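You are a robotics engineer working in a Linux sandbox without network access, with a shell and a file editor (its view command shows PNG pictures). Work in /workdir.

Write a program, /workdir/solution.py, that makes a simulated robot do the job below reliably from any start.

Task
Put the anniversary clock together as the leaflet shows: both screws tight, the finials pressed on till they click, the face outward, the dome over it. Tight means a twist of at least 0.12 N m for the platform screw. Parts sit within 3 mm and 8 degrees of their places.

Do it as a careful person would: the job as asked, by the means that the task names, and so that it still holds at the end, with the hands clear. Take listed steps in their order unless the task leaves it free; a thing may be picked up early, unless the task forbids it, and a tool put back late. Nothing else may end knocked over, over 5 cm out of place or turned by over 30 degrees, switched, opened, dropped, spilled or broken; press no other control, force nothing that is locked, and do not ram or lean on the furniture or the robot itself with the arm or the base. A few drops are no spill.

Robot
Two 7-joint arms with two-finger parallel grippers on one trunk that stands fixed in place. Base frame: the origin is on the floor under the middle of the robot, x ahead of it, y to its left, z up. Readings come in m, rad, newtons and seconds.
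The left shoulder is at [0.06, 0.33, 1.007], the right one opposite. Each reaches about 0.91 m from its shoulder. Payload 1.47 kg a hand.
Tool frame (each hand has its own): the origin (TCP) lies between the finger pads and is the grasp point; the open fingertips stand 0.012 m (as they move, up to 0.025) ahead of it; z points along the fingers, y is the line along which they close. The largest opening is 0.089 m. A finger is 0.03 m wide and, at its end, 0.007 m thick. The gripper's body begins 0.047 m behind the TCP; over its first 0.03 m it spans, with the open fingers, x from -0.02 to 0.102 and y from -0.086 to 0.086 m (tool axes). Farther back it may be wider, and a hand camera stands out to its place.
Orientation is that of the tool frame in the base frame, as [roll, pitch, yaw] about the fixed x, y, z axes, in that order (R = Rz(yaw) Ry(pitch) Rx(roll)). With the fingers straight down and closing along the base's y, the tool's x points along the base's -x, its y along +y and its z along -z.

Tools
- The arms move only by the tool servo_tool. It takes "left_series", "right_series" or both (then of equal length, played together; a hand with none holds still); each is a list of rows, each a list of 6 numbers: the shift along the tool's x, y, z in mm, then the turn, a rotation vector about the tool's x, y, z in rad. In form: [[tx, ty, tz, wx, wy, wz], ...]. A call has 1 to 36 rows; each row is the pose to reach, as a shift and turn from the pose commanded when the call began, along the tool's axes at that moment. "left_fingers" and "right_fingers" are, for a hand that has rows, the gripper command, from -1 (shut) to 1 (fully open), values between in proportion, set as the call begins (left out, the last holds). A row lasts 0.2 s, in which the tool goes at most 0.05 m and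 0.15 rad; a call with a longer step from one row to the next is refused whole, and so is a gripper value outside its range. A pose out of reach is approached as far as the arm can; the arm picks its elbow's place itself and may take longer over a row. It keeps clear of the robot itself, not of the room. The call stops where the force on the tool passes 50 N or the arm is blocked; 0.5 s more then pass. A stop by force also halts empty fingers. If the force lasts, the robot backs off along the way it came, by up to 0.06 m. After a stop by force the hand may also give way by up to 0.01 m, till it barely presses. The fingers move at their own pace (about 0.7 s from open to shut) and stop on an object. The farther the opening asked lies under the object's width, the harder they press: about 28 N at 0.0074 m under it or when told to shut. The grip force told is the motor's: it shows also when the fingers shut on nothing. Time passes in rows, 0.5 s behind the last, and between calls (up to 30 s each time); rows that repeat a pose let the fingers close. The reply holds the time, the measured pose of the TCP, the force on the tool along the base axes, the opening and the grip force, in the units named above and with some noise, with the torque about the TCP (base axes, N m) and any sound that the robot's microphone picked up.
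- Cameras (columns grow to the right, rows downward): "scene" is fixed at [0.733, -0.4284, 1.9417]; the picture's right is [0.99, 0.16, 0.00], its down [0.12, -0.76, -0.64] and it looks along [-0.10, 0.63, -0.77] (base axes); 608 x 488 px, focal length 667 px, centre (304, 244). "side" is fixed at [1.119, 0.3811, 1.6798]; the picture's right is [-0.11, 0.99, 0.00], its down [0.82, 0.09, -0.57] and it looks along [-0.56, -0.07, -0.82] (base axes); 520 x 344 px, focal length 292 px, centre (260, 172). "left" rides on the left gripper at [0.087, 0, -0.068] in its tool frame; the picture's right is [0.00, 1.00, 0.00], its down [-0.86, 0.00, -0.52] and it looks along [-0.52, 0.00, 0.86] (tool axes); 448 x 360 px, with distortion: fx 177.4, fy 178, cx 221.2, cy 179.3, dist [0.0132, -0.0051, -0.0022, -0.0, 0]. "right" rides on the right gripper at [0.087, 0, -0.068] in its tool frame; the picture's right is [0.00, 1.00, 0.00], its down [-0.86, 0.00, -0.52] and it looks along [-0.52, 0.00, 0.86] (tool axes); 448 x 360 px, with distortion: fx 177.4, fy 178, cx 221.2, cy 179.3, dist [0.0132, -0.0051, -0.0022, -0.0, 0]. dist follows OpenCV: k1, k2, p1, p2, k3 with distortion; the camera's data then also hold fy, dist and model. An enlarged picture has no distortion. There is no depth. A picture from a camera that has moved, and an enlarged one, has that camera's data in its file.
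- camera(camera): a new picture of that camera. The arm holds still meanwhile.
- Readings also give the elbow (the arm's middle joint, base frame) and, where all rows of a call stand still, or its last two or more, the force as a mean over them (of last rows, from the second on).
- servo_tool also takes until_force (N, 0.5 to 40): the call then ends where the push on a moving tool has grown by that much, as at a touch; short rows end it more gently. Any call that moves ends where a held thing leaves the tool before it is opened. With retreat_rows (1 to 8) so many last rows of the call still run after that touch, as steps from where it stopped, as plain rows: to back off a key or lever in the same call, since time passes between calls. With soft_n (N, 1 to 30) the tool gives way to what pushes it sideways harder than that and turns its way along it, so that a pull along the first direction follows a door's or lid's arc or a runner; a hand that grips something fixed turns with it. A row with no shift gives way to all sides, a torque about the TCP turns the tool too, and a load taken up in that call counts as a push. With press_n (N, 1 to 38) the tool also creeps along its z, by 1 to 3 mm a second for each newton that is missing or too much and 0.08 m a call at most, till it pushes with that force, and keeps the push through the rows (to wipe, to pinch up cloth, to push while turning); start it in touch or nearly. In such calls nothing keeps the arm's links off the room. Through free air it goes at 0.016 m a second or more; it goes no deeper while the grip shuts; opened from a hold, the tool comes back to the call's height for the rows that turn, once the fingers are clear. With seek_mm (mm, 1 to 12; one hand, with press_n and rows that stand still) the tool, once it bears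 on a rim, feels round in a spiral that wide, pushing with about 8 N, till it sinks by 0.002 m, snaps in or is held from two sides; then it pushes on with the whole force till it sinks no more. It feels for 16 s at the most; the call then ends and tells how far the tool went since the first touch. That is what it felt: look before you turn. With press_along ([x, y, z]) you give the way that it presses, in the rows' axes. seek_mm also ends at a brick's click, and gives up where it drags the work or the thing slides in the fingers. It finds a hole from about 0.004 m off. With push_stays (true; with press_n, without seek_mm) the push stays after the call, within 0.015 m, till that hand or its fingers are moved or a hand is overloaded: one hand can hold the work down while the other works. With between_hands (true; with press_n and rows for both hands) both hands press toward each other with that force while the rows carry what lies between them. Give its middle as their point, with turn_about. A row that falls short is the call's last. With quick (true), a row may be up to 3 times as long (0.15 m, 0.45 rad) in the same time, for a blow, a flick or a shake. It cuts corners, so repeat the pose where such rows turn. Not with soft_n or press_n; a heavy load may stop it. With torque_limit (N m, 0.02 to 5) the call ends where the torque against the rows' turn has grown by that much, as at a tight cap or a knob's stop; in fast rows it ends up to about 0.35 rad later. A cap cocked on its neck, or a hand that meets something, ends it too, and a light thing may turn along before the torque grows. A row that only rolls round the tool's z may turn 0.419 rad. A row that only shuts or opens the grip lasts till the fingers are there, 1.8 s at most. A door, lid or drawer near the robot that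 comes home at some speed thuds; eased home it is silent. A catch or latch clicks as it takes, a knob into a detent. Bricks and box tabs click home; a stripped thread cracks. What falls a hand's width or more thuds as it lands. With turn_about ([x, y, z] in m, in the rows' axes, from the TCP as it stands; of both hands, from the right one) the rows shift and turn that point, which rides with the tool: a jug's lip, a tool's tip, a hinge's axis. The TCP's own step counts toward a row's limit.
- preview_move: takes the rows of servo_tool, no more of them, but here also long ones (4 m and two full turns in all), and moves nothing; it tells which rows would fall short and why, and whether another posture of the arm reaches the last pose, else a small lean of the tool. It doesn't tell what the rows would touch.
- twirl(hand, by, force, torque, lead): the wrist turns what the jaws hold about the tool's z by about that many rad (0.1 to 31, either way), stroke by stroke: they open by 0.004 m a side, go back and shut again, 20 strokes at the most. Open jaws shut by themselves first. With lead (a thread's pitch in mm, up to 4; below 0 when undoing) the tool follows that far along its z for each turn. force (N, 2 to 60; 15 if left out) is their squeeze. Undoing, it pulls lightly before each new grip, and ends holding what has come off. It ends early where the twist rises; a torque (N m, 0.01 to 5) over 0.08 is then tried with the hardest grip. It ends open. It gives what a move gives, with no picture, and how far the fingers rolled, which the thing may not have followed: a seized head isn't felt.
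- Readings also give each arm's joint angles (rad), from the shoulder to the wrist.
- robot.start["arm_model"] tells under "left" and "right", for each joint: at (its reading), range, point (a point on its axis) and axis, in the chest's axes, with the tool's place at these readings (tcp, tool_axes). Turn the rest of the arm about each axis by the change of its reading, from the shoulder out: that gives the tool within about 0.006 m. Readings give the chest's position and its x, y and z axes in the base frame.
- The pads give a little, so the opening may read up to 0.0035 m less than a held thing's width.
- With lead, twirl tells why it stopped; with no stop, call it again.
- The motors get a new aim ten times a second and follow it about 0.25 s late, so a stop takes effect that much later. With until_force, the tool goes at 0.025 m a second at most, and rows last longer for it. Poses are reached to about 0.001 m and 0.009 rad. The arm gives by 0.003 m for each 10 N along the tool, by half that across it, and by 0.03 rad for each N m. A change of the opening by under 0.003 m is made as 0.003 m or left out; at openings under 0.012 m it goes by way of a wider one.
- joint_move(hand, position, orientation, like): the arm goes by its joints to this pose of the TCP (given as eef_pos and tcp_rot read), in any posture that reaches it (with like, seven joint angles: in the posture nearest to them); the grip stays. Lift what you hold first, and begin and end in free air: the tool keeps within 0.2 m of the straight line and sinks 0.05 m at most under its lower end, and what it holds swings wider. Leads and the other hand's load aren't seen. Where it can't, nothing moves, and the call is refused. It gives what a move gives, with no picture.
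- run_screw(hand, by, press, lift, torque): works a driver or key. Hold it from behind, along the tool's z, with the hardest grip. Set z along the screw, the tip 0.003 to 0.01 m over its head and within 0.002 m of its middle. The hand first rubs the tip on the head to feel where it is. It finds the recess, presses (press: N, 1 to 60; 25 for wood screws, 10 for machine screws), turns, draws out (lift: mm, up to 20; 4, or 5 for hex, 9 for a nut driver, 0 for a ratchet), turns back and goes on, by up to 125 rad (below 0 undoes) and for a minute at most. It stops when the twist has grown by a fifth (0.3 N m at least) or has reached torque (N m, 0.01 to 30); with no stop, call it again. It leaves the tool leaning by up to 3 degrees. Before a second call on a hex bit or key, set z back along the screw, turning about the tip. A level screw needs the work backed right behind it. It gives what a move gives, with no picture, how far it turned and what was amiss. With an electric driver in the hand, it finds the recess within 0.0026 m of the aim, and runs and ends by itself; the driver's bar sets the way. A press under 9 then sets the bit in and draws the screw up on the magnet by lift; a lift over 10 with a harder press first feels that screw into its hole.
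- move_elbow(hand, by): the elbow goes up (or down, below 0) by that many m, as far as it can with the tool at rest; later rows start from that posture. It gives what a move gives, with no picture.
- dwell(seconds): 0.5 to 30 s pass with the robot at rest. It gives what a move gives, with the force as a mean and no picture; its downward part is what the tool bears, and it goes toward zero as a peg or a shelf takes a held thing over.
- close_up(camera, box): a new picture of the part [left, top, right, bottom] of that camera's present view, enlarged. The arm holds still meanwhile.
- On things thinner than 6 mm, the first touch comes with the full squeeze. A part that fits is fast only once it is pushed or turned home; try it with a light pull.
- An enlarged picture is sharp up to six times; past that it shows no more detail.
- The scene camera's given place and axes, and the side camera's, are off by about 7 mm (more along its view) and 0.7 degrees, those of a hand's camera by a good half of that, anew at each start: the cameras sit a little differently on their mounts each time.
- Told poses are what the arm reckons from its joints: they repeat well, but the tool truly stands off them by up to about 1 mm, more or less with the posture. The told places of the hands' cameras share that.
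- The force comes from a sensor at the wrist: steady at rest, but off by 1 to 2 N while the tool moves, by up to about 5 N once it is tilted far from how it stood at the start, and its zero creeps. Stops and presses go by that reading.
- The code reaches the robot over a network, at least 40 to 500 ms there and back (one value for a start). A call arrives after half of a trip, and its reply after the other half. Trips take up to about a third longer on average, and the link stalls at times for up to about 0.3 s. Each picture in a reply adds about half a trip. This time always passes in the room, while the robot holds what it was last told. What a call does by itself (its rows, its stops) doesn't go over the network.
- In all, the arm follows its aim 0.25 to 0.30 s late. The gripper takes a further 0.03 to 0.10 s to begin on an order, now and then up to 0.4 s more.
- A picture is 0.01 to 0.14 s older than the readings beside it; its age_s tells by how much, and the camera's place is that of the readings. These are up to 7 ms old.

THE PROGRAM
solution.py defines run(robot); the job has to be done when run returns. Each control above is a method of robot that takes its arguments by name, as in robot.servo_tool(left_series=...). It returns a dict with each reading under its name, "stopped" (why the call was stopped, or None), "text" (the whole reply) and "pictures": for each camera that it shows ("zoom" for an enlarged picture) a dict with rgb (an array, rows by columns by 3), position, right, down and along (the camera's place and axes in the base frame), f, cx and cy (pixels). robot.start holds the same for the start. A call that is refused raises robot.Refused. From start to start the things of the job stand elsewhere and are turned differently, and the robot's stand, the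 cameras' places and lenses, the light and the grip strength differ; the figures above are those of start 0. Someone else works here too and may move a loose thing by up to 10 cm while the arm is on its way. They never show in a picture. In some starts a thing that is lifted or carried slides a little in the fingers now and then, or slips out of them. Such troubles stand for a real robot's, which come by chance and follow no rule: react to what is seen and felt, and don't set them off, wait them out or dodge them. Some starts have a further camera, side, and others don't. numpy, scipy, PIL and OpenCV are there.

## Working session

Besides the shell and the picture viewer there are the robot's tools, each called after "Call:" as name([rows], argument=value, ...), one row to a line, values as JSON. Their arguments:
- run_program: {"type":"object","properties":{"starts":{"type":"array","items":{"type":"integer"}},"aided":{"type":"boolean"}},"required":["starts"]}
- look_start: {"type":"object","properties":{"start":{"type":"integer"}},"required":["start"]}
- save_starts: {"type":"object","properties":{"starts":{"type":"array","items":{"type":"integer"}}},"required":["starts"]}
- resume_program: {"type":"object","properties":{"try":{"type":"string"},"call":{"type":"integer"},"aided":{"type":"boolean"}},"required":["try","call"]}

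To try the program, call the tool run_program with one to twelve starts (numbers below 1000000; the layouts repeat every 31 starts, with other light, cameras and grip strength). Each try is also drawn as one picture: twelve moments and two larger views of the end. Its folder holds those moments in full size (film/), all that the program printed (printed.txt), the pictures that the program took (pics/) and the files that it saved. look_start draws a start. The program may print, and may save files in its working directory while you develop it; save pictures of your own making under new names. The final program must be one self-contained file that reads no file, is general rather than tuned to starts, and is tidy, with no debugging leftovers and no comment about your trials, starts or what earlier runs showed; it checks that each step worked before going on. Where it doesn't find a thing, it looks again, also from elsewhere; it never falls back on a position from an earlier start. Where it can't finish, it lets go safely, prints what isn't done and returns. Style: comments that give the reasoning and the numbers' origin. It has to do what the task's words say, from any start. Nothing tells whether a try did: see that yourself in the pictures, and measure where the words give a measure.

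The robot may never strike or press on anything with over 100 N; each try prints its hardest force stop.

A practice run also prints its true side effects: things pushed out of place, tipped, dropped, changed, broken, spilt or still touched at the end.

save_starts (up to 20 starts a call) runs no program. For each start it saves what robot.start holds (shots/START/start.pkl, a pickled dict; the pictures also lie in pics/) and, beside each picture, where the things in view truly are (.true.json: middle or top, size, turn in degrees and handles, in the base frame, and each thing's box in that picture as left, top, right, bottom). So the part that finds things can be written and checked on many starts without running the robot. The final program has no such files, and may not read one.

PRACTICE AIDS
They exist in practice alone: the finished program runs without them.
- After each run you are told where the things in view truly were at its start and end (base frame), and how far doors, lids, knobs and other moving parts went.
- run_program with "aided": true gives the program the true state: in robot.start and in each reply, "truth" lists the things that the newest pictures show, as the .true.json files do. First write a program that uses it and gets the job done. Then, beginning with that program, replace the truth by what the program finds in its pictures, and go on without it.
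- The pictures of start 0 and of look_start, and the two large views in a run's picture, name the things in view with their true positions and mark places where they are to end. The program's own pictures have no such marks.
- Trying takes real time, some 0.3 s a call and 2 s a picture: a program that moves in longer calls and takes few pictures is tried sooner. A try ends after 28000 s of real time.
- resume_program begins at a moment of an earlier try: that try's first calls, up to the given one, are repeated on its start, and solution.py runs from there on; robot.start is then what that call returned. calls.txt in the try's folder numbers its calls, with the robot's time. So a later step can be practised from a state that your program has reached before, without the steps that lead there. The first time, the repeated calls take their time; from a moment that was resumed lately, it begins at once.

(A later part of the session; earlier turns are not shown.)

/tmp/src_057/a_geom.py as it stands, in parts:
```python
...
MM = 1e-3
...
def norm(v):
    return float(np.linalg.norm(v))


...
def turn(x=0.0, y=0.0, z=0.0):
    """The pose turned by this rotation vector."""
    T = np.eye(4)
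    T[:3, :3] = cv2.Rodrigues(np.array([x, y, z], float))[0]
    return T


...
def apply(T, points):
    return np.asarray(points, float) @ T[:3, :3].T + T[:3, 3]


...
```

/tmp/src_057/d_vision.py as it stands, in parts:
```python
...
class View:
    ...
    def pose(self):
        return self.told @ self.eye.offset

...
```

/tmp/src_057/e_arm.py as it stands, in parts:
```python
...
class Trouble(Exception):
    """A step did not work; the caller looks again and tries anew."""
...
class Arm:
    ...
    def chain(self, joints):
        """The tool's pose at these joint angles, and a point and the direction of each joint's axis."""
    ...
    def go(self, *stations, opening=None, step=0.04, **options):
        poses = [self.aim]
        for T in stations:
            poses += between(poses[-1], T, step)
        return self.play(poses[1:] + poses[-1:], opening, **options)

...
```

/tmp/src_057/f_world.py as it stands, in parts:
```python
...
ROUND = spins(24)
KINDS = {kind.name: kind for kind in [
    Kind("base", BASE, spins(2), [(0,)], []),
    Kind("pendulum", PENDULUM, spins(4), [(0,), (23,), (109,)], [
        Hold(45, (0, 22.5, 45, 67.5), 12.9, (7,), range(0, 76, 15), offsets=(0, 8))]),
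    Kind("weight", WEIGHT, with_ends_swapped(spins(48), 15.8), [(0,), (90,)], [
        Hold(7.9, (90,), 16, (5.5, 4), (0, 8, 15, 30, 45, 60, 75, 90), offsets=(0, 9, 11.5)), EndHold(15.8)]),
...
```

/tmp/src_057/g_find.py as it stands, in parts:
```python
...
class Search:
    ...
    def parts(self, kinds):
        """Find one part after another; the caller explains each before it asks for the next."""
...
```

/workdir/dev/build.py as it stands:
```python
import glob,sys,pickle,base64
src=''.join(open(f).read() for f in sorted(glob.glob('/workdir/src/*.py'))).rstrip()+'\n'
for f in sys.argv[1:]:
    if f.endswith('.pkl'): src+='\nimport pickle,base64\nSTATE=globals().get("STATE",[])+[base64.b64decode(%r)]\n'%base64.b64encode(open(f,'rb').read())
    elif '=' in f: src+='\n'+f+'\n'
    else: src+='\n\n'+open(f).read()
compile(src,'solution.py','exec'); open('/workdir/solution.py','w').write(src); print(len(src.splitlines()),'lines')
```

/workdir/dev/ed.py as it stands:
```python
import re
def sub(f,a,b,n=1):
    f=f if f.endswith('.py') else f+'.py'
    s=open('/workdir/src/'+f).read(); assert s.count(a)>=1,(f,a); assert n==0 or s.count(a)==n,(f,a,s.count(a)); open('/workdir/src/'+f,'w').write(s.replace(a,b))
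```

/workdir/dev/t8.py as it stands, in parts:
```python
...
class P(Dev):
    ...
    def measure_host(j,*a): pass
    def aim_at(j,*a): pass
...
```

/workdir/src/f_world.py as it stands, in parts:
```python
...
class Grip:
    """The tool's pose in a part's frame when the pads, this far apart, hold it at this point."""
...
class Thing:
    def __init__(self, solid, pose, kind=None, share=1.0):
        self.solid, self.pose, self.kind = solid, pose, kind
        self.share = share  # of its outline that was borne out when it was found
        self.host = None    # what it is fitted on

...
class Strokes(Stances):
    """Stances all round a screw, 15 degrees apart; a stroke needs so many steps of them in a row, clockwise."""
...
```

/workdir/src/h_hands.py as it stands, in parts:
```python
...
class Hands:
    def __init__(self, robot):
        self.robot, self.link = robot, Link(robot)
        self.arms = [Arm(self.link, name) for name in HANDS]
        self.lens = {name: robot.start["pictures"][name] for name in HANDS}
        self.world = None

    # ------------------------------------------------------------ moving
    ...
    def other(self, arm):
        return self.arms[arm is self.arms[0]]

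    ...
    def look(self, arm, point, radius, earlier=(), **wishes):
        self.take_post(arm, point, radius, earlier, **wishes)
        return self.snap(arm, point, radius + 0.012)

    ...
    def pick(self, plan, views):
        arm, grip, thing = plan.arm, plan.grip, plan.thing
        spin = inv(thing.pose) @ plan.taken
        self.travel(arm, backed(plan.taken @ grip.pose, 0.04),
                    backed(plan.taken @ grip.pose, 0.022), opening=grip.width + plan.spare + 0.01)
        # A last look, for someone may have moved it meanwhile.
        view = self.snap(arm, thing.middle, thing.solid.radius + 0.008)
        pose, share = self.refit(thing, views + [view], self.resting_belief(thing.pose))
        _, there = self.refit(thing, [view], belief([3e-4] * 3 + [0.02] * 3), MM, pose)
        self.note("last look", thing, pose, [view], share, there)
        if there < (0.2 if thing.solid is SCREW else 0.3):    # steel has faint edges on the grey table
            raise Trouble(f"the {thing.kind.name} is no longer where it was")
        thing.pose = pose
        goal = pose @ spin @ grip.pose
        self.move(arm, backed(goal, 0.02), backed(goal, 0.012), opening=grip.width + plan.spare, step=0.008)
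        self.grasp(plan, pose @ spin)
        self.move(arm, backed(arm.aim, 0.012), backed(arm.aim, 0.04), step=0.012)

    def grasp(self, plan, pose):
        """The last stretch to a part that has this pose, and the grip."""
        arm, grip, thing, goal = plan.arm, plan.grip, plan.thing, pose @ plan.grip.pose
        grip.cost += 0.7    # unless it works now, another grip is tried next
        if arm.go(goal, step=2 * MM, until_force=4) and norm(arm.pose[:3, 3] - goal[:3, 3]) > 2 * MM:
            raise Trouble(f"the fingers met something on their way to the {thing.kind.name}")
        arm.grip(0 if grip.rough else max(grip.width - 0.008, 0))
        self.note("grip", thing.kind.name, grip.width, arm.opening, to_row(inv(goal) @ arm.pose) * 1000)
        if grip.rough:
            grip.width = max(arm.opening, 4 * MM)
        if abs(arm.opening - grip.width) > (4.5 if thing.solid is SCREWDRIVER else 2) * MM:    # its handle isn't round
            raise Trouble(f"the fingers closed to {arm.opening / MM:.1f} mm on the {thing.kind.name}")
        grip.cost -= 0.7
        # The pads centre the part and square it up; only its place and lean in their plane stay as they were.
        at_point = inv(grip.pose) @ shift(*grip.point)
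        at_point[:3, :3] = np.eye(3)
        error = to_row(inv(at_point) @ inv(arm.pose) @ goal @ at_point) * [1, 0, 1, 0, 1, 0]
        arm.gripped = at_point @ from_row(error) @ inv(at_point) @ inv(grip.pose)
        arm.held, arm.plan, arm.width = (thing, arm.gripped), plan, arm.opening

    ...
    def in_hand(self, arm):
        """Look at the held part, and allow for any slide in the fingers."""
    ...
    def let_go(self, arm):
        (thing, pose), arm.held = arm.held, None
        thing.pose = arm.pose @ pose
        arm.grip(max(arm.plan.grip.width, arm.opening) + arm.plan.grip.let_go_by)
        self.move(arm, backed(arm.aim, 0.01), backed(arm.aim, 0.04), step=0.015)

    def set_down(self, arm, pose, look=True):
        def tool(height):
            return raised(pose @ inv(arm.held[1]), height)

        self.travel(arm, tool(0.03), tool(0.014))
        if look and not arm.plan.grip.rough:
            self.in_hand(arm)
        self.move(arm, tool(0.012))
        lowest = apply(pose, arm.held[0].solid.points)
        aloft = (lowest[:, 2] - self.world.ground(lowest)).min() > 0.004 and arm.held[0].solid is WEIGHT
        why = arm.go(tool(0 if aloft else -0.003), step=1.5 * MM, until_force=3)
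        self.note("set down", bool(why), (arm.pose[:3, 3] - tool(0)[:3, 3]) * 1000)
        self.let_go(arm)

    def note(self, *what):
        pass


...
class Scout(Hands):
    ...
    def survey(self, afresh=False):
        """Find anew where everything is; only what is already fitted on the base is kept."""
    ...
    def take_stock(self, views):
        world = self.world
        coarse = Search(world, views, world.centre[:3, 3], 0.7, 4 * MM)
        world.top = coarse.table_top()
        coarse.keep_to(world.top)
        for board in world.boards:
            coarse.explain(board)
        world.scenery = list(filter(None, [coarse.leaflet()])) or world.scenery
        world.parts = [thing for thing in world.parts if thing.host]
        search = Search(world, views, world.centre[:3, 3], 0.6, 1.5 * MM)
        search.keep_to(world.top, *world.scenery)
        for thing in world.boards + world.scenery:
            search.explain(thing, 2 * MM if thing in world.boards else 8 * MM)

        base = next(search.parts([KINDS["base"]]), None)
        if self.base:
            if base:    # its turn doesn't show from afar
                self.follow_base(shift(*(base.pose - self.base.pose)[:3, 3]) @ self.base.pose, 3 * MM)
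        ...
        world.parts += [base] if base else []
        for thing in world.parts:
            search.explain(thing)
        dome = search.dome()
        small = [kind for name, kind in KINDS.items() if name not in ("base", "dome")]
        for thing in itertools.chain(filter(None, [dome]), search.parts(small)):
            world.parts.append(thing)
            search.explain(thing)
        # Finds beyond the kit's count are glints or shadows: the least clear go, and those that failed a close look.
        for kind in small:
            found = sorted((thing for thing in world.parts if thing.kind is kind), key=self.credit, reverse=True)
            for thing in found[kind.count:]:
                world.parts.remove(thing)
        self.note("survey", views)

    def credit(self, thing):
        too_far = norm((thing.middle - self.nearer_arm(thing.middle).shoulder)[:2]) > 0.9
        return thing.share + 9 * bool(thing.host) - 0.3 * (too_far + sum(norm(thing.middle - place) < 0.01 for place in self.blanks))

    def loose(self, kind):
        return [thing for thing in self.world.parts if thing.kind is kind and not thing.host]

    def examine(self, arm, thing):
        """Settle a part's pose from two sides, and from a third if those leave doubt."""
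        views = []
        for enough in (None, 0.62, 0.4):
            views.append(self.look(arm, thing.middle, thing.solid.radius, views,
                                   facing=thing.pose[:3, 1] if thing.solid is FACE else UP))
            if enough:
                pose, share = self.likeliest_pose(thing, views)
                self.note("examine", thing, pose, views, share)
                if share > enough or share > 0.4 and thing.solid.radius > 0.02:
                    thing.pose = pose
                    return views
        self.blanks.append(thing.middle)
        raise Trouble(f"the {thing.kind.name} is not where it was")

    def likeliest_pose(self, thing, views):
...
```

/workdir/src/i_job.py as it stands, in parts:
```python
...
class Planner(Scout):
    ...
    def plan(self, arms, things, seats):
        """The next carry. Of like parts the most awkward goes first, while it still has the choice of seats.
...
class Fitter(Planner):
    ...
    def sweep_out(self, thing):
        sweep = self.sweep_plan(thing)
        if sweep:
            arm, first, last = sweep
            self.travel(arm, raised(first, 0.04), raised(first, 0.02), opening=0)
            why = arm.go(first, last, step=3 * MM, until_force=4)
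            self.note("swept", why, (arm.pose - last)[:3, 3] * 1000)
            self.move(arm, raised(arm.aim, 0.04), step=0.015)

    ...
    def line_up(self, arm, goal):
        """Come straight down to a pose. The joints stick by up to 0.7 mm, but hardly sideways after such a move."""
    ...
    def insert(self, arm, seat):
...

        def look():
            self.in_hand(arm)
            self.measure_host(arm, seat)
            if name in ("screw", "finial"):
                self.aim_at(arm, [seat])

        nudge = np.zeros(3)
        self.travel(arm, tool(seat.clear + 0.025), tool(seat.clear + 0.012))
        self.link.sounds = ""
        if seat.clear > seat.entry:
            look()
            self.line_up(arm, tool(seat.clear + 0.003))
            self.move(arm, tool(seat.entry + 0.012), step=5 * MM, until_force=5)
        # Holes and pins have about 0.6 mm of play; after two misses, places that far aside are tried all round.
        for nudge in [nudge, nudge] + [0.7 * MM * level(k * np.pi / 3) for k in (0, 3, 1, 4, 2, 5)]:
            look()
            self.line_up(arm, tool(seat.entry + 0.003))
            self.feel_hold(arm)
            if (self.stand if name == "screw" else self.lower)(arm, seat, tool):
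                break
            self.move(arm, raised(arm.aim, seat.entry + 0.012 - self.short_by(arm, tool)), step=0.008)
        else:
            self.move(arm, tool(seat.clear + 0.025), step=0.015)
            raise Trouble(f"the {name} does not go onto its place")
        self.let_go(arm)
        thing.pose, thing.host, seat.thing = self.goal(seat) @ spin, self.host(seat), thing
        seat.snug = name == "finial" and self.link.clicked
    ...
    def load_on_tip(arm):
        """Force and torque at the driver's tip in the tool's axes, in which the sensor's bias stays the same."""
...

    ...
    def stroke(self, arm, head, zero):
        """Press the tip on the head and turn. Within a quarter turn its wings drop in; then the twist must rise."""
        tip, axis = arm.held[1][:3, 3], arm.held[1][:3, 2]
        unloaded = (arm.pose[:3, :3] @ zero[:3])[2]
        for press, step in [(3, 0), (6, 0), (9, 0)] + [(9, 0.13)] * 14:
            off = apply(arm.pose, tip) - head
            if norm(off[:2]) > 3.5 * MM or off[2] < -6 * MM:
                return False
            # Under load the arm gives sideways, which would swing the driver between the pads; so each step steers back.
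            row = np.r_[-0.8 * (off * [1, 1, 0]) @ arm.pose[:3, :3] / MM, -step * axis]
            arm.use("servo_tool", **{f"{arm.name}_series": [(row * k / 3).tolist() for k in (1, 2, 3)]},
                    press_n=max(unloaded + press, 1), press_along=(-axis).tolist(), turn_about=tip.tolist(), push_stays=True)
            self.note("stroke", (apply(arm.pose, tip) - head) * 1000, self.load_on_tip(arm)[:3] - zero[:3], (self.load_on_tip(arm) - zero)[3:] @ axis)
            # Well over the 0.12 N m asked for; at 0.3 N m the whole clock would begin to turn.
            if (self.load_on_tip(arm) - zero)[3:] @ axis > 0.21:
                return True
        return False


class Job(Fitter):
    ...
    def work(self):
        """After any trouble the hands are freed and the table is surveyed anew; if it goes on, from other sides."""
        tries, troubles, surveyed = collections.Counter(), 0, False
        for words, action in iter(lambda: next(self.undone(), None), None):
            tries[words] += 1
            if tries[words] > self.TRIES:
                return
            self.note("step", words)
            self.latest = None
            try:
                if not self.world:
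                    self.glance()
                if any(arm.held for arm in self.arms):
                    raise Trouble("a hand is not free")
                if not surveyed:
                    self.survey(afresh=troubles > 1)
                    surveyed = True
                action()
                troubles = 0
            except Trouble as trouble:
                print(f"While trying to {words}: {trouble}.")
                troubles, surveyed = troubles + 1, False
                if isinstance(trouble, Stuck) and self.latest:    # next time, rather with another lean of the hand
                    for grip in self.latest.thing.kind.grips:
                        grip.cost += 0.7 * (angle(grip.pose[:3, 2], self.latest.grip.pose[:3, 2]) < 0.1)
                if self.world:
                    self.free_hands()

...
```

View /tmp/a.png

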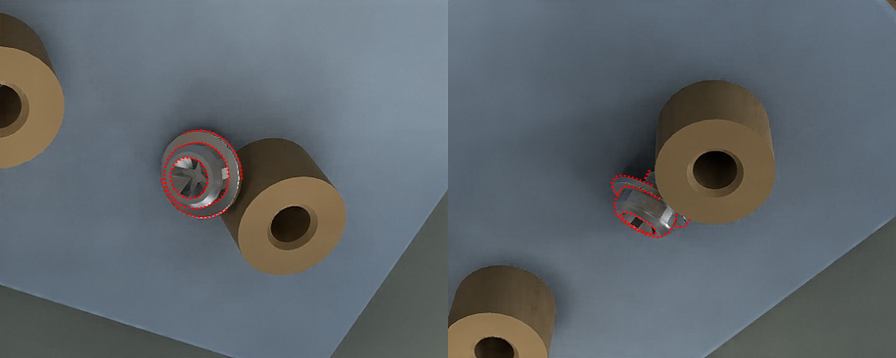

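```bash
cd /workdir; export OMP_NUM_THREADS=1 OPENBLAS_NUM_THREADS=1; grep -n "host base\|TROUBLE\|stroke" runs/057_start10/log.txt runs/057_start0/log.txt runs/057_start17/log.txt | grep -B4 TROUBLE | cut -c1-190 | head -40; cat src/e_arm.py | sed -n 1,229p
```

```text
runs/057_start10/log.txt:57:#161 t=172 host base [597.1  64.1 788.4] tilt 0.0 0.7807 [ 0.2   0.02  0.11 -0.02  0.03 -3.59]
runs/057_start10/log.txt:72:#189 t=225 host base [596.8  64.2 788.5] tilt 0.0 0.7537 [-0.04  0.24  0.09  0.05 -0.04  3.45]
runs/057_start10/log.txt:84:TROUBLE the weight is not where it was ['work', 'bring', 'take', 'examine']
--
runs/057_start10/log.txt:414:#785 t=1359 stroke [-0.19  0.61 -3.53] [-1.26 -1.36 -8.93] 0.1671
runs/057_start10/log.txt:415:#786 t=1360 stroke [-0.03  0.68 -3.53] [-1.08 -1.37 -8.33] 0.2182
runs/057_start10/log.txt:657:#1131 t=1842 host base [595.3  66.2 788.6] tilt 0.1 0.9685 [ 0.83 -0.44 -0.08 -0.01 -0.02 -0.  ]
runs/057_start10/log.txt:664:#1139 t=1858 host base [595.3  66.2 788.6] tilt 0.1 0.0 [0. 0. 0. 0. 0. 0.]
runs/057_start10/log.txt:665:TROUBLE the base is not where it was ['work', 'bring', 'insert', 'look', 'measure_host', 'follow']
--
runs/057_start0/log.txt:480:#773 t=1206 stroke [ 0.5  -0.16 -3.39] [-3.18 -2.79 -7.23] 0.1099
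runs/057_start0/log.txt:481:#774 t=1207 stroke [ 0.38 -0.23 -3.47] [-4.08 -2.3  -7.23] 0.1705
runs/057_start0/log.txt:482:#775 t=1209 stroke [ 0.41 -0.55 -3.33] [-3.08 -2.41 -7.44] 0.2426
runs/057_start0/log.txt:485:#783 t=1215 host base [451.9 398.4 788.3] tilt 0.1 0.0588 [ 1.67  1.08 -0.01  0.   -0.   -0.  ]
runs/057_start0/log.txt:486:TROUBLE the base is not where it was ['work', 'tighten', 'drive', 'measure_host', 'follow']
--
runs/057_start0/log.txt:540:#930 t=1358 stroke [-0.36  0.2  -2.75] [-5.95 -2.93 -4.75] 0.1641
runs/057_start0/log.txt:541:#931 t=1359 stroke [-0.34  0.89 -2.56] [-5.83 -3.08 -5.59] 0.245
runs/057_start0/log.txt:681:#1152 t=1627 host base [447.5 393.6 788.2] tilt 0.1 0.9861 [-0.93 -1.26 -0.11  0.01 -0.01  0.  ]
runs/057_start0/log.txt:686:#1160 t=1638 host base [447.5 393.6 788.2] tilt 0.1 0.0 [0. 0. 0. 0. 0. 0.]
runs/057_start0/log.txt:687:TROUBLE the base is not where it was ['work', 'bring', 'insert', 'look', 'measure_host', 'follow']
--
runs/057_start17/log.txt:153:#337 t=410 host base [648.1  85.8 787.8] tilt 0.0 0.88 [ 0.17  0.32  0.02  0.17 -0.05 -3.07]
runs/057_start17/log.txt:172:#369 t=450 host base [648.5  85.7 787.8] tilt 0.0 0.819 [ 0.27 -0.29  0.05  0.05  0.12  0.  ]
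runs/057_start17/log.txt:182:#383 t=486 host base [648.1  85.8 787.8] tilt 0.0 0.8209 [-0.23  0.28  0.03  0.15  0.05 -0.01]
runs/057_start17/log.txt:211:#418 t=528 host base [648.5  81.3 787.8] tilt 0.1 0.7789 [-2.72 -3.16  0.02  0.07  0.09 -0.  ]
runs/057_start17/log.txt:223:TROUBLE the platform is not where it was ['work', 'bring', 'take', 'examine']
--
runs/057_start17/log.txt:453:#869 t=1278 stroke [-0.22  0.52 -3.38] [ 0.39 -0.7  -8.82] 0.0109
runs/057_start17/log.txt:454:#870 t=1279 stroke [-0.2   0.62 -3.38] [-0.04 -0.62 -9.31] 0.1105
runs/057_start17/log.txt:455:#871 t=1280 stroke [-0.3   0.85 -3.37] [-1.14 -0.69 -9.7 ] 0.1608
runs/057_start17/log.txt:456:#872 t=1282 stroke [ 0.16  0.37 -3.48] [-0.89 -1.37 -8.71] 0.2312
runs/057_start17/log.txt:476:TROUBLE the fingers closed to 52.4 mm on the movement ['work', 'bring', 'take', 'pick', 'grasp']
runs/057_start17/log.txt:510:TROUBLE the fingers closed to 52.0 mm on the movement ['work', 'bring', 'take', 'pick', 'grasp']
runs/057_start17/log.txt:544:TROUBLE the fingers closed to 52.4 mm on the movement ['work', 'bring', 'take', 'pick', 'grasp']
# ---------------------------------------------------------------- the arms

UPPER_ARM, FOREARM = 0.298, 0.351
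ARM_SPAN = 0.636    # shoulder to wrist with the elbow nearly straight (0.649 at the very most)
STRAIGHT_ELBOW = 0.58   # the fourth joint's angle 3 mm short of that
WRIST_LIMIT = 2.85  # the last joint stops a little short of half a turn to each side
WRIST_BACK = -0.85  # bent farther back than this, joint_move may take another posture, with the elbow swung out low
ELBOW_ASIDE = 0.9   # the third joint's angle up to which the elbow stays well above the table
STICK = 0.3 * MM    # scatter of the tool round its commanded place, as the joints stick


class Trouble(Exception):
    """A step did not work; the caller looks again and tries anew."""


class Stuck(Trouble):
    """The arm did not get where it was to go."""


class NoWay(Stuck):
    """The arm did not set out, so nothing was touched."""


def cross(a, b):
    return np.stack([a[..., 1] * b[..., 2] - a[..., 2] * b[..., 1], a[..., 2] * b[..., 0] - a[..., 0] * b[..., 2],
                     a[..., 0] * b[..., 1] - a[..., 1] * b[..., 0]], -1)


def lengths(v):
    return np.sqrt((v * v).sum(-1))


def between(A, B, step):
    """Poses along the straight way from A to B, at most that far and 0.13 rad apart."""
    row = to_row(inv(A) @ B)
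    n = int(max(norm(row[:3]) / step, norm(row[3:]) / 0.13)) + 1
    return [A @ from_row(row * k / n) for k in range(1, n + 1)]


class Arm:
    def __init__(self, link, name):
        self.link, self.name, self.eye = link, name, Eye()
        self.shoulder = np.array(link.reply["chest position"]) + [0.06, 0.33 if name == "left" else -0.33, 0]
        self.held = None    # (thing, its pose in the tool frame)
        self.plan = None    # by which it was taken
        self.gripped = None     # its pose when it was taken or had last slid; each look starts from there anew
        self.width = 0.0    # as read when it was taken
        self.rest = None    # where it waits while the other one works
        self.rear = 0.035   # how far the elbow may go behind the shoulder
        self.aim, self.doubt = self.pose, STICK ** 2
        self.model = {key: np.array(value, float) for key, value in link.robot.start["arm_model"][name].items()}
        self.chest = shift(*link.reply["chest position"])

    def reading(self, key):
        return np.array(self.link.reply[f"{self.name}_{key}"], float)

    @property
    def pose(self):
        T = shift(*self.reading("eef_pos"))
        T[:3, :3] = Rotation.from_euler("xyz", self.reading("tcp_rot")).as_matrix()
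        return T

    @property
    def opening(self):
        return float(np.clip(self.reading("gripper_width"), 0, FULL_OPENING))

    # The wrist's last two axes cross 247 mm behind the TCP, and the forearm ends 76 mm aside from there.
    def wrist(self, T):
        z = T[..., :3, 2]
        hub = T[..., :3, 3] - 0.247 * z
        aside = hub - self.shoulder
        aside = aside - z * (aside * z).sum(-1, keepdims=True)
        return hub - 0.076 * aside / np.maximum(lengths(aside), 1e-6)[..., None]

    def neutral_x(self, position, z):
        """Where the tool's x points with the last joint at zero: away from the shoulder, swung along with z."""
        out = (position - 0.247 * z - self.shoulder) * [1, 1, 0]
        out = out / lengths(out)[..., None]
        return out - (z - UP) * ((out * z).sum(-1) / np.maximum(1 - z[..., 2], 1e-6))[..., None]

    def twist(self, T):
        z, x = T[..., :3, 2], T[..., :3, 0]
        u = self.neutral_x(T[..., :3, 3], z)
        return np.arctan2((cross(u, x) * z).sum(-1), (u * x).sum(-1))

    def strain(self, T, slack=0):
        """How awkward each pose is for this arm; infinite where it can't be taken.

        Plans keep off the limits; slack (up to 1) gives that margin back, for poses that came out a little off.
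        """
        wrist, twist = self.wrist(T), np.abs(self.twist(T))
        span, out = lengths(wrist - self.shoulder), lengths((wrist - self.shoulder)[..., :2])
        inward = -(T[..., :2, 2] * (wrist - self.shoulder)[..., :2]).sum(-1) / out
        # The room behind the robot is out of sight and may be tight, so the elbow stays over the robot's own stand.
        bend = np.arccos(np.clip((UPPER_ARM ** 2 + span ** 2 - FOREARM ** 2) / (2 * UPPER_ARM * span), -1, 1))
        back = -UPPER_ARM * np.cos(np.arctan2((wrist - self.shoulder)[..., 2], out) + bend)
        possible = ((span < ARM_SPAN + 0.008 * slack) & (out > 0.19 - 0.02 * slack) & (twist < WRIST_LIMIT + 0.1 * slack)
                    & (inward < 0.8 + 0.1 * slack) & (T[..., 2, 2] < 0.1 + 0.1 * slack) & (back < self.rear + 0.03 * slack))
        return np.where(possible, np.maximum(span - 0.6, 0) * 12 + 0.08 * twist + np.maximum(twist - 2.3, 0)
                        + np.maximum(0.26 - out, 0) * 10 + np.maximum(inward, 0), np.inf)

    def posed(self, position, z, twist):
        position, z = np.asarray(position, float), unit(z)
        return frame(position, z, self.neutral_x(position, z)) @ turn(z=twist)

    def chain(self, joints):
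        """The tool's pose at these joint angles, and a point and the direction of each joint's axis."""
        T, points, axes = self.chest, [], []
        for point, axis, angle_from_model in zip(self.model["point"], self.model["axis"], joints - self.model["at"]):
            points.append(apply(T, point))
            axes.append(T[:3, :3] @ axis)
            T = T @ shift(*point) @ turn(*unit(axis) * angle_from_model) @ shift(*-point)
        x, _, z = self.model["tool_axes"]
        return T @ frame(self.model["tcp"], z, x), np.array(points), np.array(axes)

    def solve(self, T, joints, pulls=(0, 0, 0)):
        """The least change of the joints that gives a pose, which is how rows are followed; None if it is out of reach.

        Each pull is a step that also draws the elbow up, the forearm's roll to zero and all joints off their limits.
        """
        low, high = self.model["range"].T
        low = np.where(np.arange(7) == 3, STRAIGHT_ELBOW, low)
        margin = np.minimum(np.minimum(joints - low, high - joints) - 0.02, 0.1 if any(pulls) else 0.03)
        for pull in pulls:
            tool, points, axes = self.chain(joints)
            error = np.r_[T[:3, 3] - tool[:3, 3], 0.3 * to_row(T @ inv(tool))[3:]]
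            J = np.vstack([cross(axes, tool[:3, 3] - points).T, 0.3 * axes.T])
            wish = 3 * (np.clip(joints, low + 0.3, high - 0.3) - joints) - joints * [0, 0, 0.3, 0, 0.5, 0, 0]
            wish[:3] += 9 * cross(axes[:3], points[3] - points[:3])[:, 2]
            wish *= pull
            step = wish + J.T @ np.linalg.solve(J @ J.T + 1e-4 * np.eye(6), error - J @ wish)
            joints = joints + step / max(norm(step) / 0.4, 1)
        return joints if norm(error) < 3 * MM and (np.minimum(joints - low, high - joints) > margin).all() else None

    def posture(self, T):
        """The handiest joint angles for a pose, or None."""
        out = self.wrist(T) - self.shoulder
        lean = np.arctan2(T[:3, 2] @ unit(out * [1, 1, 0]), -T[2, 2])
        mirror = self.model["axis"][0, 2]
        guess = np.array([mirror * azimuth(out), 0.5, 0, 1.8, 0, 0.8 - lean, mirror * self.twist(T)])
        guesses = [guess]
        if T[2, 2] > -0.1:    # a level hand that points sideways needs the forearm rolled a quarter turn
            guesses += [np.r_[guess[:4], 1.4 * s, 1.5, last] for s in SIDES for last in (-1.5, 1.5)]
        for guess in guesses:
            joints = self.solve(T, guess, [0.55] * 26 + [0.2] * 2 + [0] * 3)
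            if joints is not None and joints[5] > WRIST_BACK and abs(joints[2]) < ELBOW_ASIDE:
                return joints
        return None

    def swing_to(self, joints):
        T = self.chain(joints)[0]
        with warnings.catch_warnings():    # at a pitch of 90 degrees any of the equal sets of angles will do
            warnings.simplefilter("ignore")
            angles = Rotation.from_matrix(T[:3, :3]).as_euler("xyz").tolist()
        try:
            why = self.use("joint_move", hand=self.name, position=T[:3, 3].tolist(), orientation=angles, like=joints.tolist())
        except NoWay:    # rows lead the hand the same way, if not into the same posture
            why = self.go(*[self.chain(between_them)[0] for between_them in np.linspace(self.reading("joint angles"), joints, 9)[1:]])
        if why:
            raise Stuck(f"the {self.name} arm stopped: {why}")

    def play(self, poses, opening=None, **options):
        """Go through the poses. Returns why the arm stopped short, or None.

        Rows count from the commanded pose, which isn't told. The tool scatters round it, so it is carried
        on from call to call and drawn toward each reading: the more, the longer the way that led there.
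        """
        poses = list(poses)
        if opening is not None:
            options[f"{self.name}_fingers"] = float(np.clip(2 * opening / FULL_OPENING - 1, -1, 1))
        while poses:
            here, doubt, rows = inv(self.aim), self.doubt, []
            while poses and len(rows) < 36:
                row = to_row(here @ poses[0])
                rows.append([float(v) for v in row * [1000, 1000, 1000, 1, 1, 1]])
                last = poses.pop(0)
            why = self.use("servo_tool", **{f"{self.name}_series": rows}, **options)
            if why:
                return why
            off = to_row(inv(last) @ self.pose)
            if "press_n" not in options and norm(off[:3]) < 3 * MM:
                doubt += (0.003 * norm((here @ last)[:3, 3])) ** 2 + 1e-8
                trust = doubt / (doubt + STICK ** 2)
                self.aim, self.doubt = last @ from_row(off * np.repeat([trust, 0.35], 3)), (1 - trust) * doubt
        return None

    def use(self, tool, **arguments):
        why = self.link.call(tool, **arguments)
        self.aim, self.doubt = self.pose, STICK ** 2
        if self.held and "left the tool" in (why or ""):
            thing, self.held = self.held[0], None
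            raise Trouble(f"the {thing.kind.name} slipped out of the {self.name} hand")
        return why

    def go(self, *stations, opening=None, step=0.04, **options):
        poses = [self.aim]
        for T in stations:
            poses += between(poses[-1], T, step)
        return self.play(poses[1:] + poses[-1:], opening, **options)

    def nudge(self, way):
        """Shift the commanded pose, however far a push holds the tool off it."""
        row = [float(v) for v in way @ self.pose[:3, :3] / MM] + [0, 0, 0]
        self.use("servo_tool", **{f"{self.name}_series": [row, row]})

    def grip(self, opening):
        self.play([self.aim], opening)


class Link:
    """The robot, and the newest readings that it gave."""

    def __init__(self, robot):
        self.robot, self.reply, self.sounds = robot, robot.start, ""

    def call(self, tool, **arguments):
        """Run a tool that moves; returns why it ended early, or None."""
        try:
            self.reply = getattr(self.robot, tool)(**arguments)
        except self.robot.Refused as refusal:
            raise NoWay(f"{tool} was refused: {refusal}")
        self.sounds += str(self.reply.get("heard", ""))
        return self.reply["stopped"] or next((key for key in self.reply if "out of reach" in key), None)

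    @property
    def clicked(self):
        return "snap" in self.sounds or "click" in self.sounds
```

```bash
cd /workdir; export OMP_NUM_THREADS=1 OPENBLAS_NUM_THREADS=1; python - <<'E'
exec(open('/workdir/dev/ed.py').read())
# gentler end of the stroke
sub('i_job','''        unloaded = (arm.pose[:3, :3] @ zero[:3])[2]
        for press, step in [(3, 0), (6, 0), (9, 0)] + [(9, 0.13)] * 14:
            off = apply(arm.pose, tip) - head
            if norm(off[:2]) > 3.5 * MM or off[2] < -6 * MM:
                return False
''','''        unloaded, twist, turned = (arm.pose[:3, :3] @ zero[:3])[2], 0.0, 0.0
        for press in itertools.chain((3, 6), itertools.repeat(9)):
            off, step = apply(arm.pose, tip) - head, 0 if press < 9 else 0.13 if twist < 0.12 else 0.07
            turned += step
            if norm(off[:2]) > 3.5 * MM or off[2] < -6 * MM or turned > Strokes.STEPS * 2 * np.pi / len(ROUND):
                return False
''')
sub('i_job','''            # Well over the 0.12 N m asked for; at 0.3 N m the whole clock would begin to turn.
            if (self.load_on_tip(arm) - zero)[3:] @ axis > 0.21:
                return True
        return False
''','''            twist = (self.load_on_tip(arm) - zero)[3:] @ axis
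            # Well over the 0.12 N m asked for; from about 0.25 N m on the whole clock would turn along.
            if twist > 0.19:
                return True
''')
sub('i_job',"itertools.chain((3, 6), itertools.repeat(9))","itertools.chain((3, 6, 8), itertools.repeat(9))")
# dome: no look at the base from low down
sub('i_job','''        def look():
            self.in_hand(arm)
            self.measure_host(arm, seat)
            if name in ("screw", "finial"):
                self.aim_at(arm, [seat])

''','')
sub('i_job','''        if seat.clear > seat.entry:
            look()
''','''        if name == "dome":    # lower down, it hides the base
            self.in_hand(arm)
            self.measure_host(arm, seat)
''')
sub('i_job','''            look()
            self.line_up(arm, tool(seat.entry + 0.003))
''','''            self.in_hand(arm)
            if name != "dome":
                self.measure_host(arm, seat)
            if name in ("screw", "finial"):
                self.aim_at(arm, [seat])
            self.line_up(arm, tool(seat.entry + 0.003))
''')
# surveyed as an attribute
sub('h_hands','''        self.world = None
''','''        self.world, self.surveyed = None, False
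''')
sub('h_hands','''        self.let_go(arm)

    def note''','''        self.let_go(arm)
        if arm.plan.grip.rough:    # it may have tipped over
            self.surveyed = False

    def note''')
sub('i_job','''        tries, troubles, surveyed = collections.Counter(), 0, False
''','''        tries, troubles = collections.Counter(), 0
''')
sub('i_job','''                if not surveyed:
                    self.survey(afresh=troubles > 1)
                    surveyed = True
''','''                if not self.surveyed:
                    self.survey(afresh=troubles > 1)
                    self.surveyed = True
''')
sub('i_job',"troubles, surveyed = troubles + 1, False","troubles, self.surveyed = troubles + 1, False")
# a bulky part that is only to be moved may be held askew
sub('h_hands','''        if grip.rough:
            grip.width = max(arm.opening, 4 * MM)
''','''        # A bulky part that is only to be moved may as well be held askew.
        askew = (2 * MM < arm.opening - grip.width < 8 * MM and thing.kind.name in ("movement", "face", "platform")
                 and not plan.seat)
        if grip.rough or askew:
            grip = plan.grip = Grip(grip.pose, grip.point, max(arm.opening, 4 * MM), grip.cost, rough=True)
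''')
# screws that were seen before
sub('h_hands','''        world.parts = [thing for thing in world.parts if thing.host]
''','''        screws, world.parts = self.loose(KINDS["screw"]), [thing for thing in world.parts if thing.host]
''')
sub('h_hands','''        # Finds beyond the kit's count are glints or shadows: the least clear go, and those that failed a close look.
''','''        # A screw that has been left alone is easily overlooked from afar, so it stays believed in for a while.
        for screw in screws:
            screw.share -= 0.1
            if self.credit(screw) > 0.35 and all(norm(screw.middle - other.middle) > 0.015 for other in self.loose(screw.kind)):
                world.parts.append(screw)
        # Finds beyond the kit's count are glints or shadows: the least clear go, and those that failed a close look.
''')
sub('h_hands','''        grip.cost += 0.7    # unless it works now, another grip is tried next
''','''        grip.cost += 0.7    # unless it works now, another grip is tried next
        thing.share = 0.0
''')
sub('h_hands','''            raise Trouble(f"the {thing.kind.name} is no longer where it was")
''','''            thing.share = 0.0
            raise Trouble(f"the {thing.kind.name} is no longer where it was")
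''')
sub('h_hands','''        self.blanks.append(thing.middle)
        raise''','''        self.blanks.append(thing.middle)
        thing.share = 0.0
        raise''')
sub('i_job','''            why = arm.go(first, last, step=3 * MM, until_force=4)
''','''            thing.share, why = 0.0, arm.go(first, last, step=3 * MM, until_force=4)
''')
sub('f_world',"self.share = share  # of its outline that was borne out when it was found","self.share = share  # of its outline that was borne out when it was found; zero once its place is in doubt")
E
python dev/t8.py 0 2 5 2>&1 | cut -c1-600
```

```text
0: platfo l5.8(t8>0 h0 [394. 879.]) meet [620. 280. 880.] [-0.4  0.8  0.5] 0.3 FLIP screw l5.0(t180>0 h0 [622. 405.]) scre l3.0 drv l3.0 fini l3.9  65s
2: meet [740.  40. 880.] [-0.4 -0.8  0.4] -0.1 FLIP screw r4.6(t180>0 h0 [573. -18.]) meet [ 680. -120.  880.] [-0.   0.7  0.7] -0.8 drv l2.9 meet [ 680. -120.  880.] [-0.   0.7  0.7] -0.8 finial r6.4(t91>90 h0 [612.  13.])  76s
5: noway plat l3.6 screw l6.2(t0>0 h0 [679. 225.]) screw r3.3(t0>0 h0 [564. -37.]) dome l3.2(t0>0 h0 [610. 607.]) meet [ 680. -120.  880.] [-0.   0.7  0.7] -0.8 drv l3.7 meet [ 680. -120.  880.] [-0.   0.7  0.7] -0.8 finial r7.3(t90>90 h0 [564. -43.])  140s
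```

```bash
cd /workdir; export OMP_NUM_THREADS=1 OPENBLAS_NUM_THREADS=1; python dev/build.py dev/dbg.py KEEP=1 MAXT=7; rm -rf /tmp/src_058; cp -r src /tmp/src_058; df -h /workdir | tail -1; du -sh runs
```

```text
3055 lines
/dev/vda        252G   14G   68G  17% /
12G	runs
```

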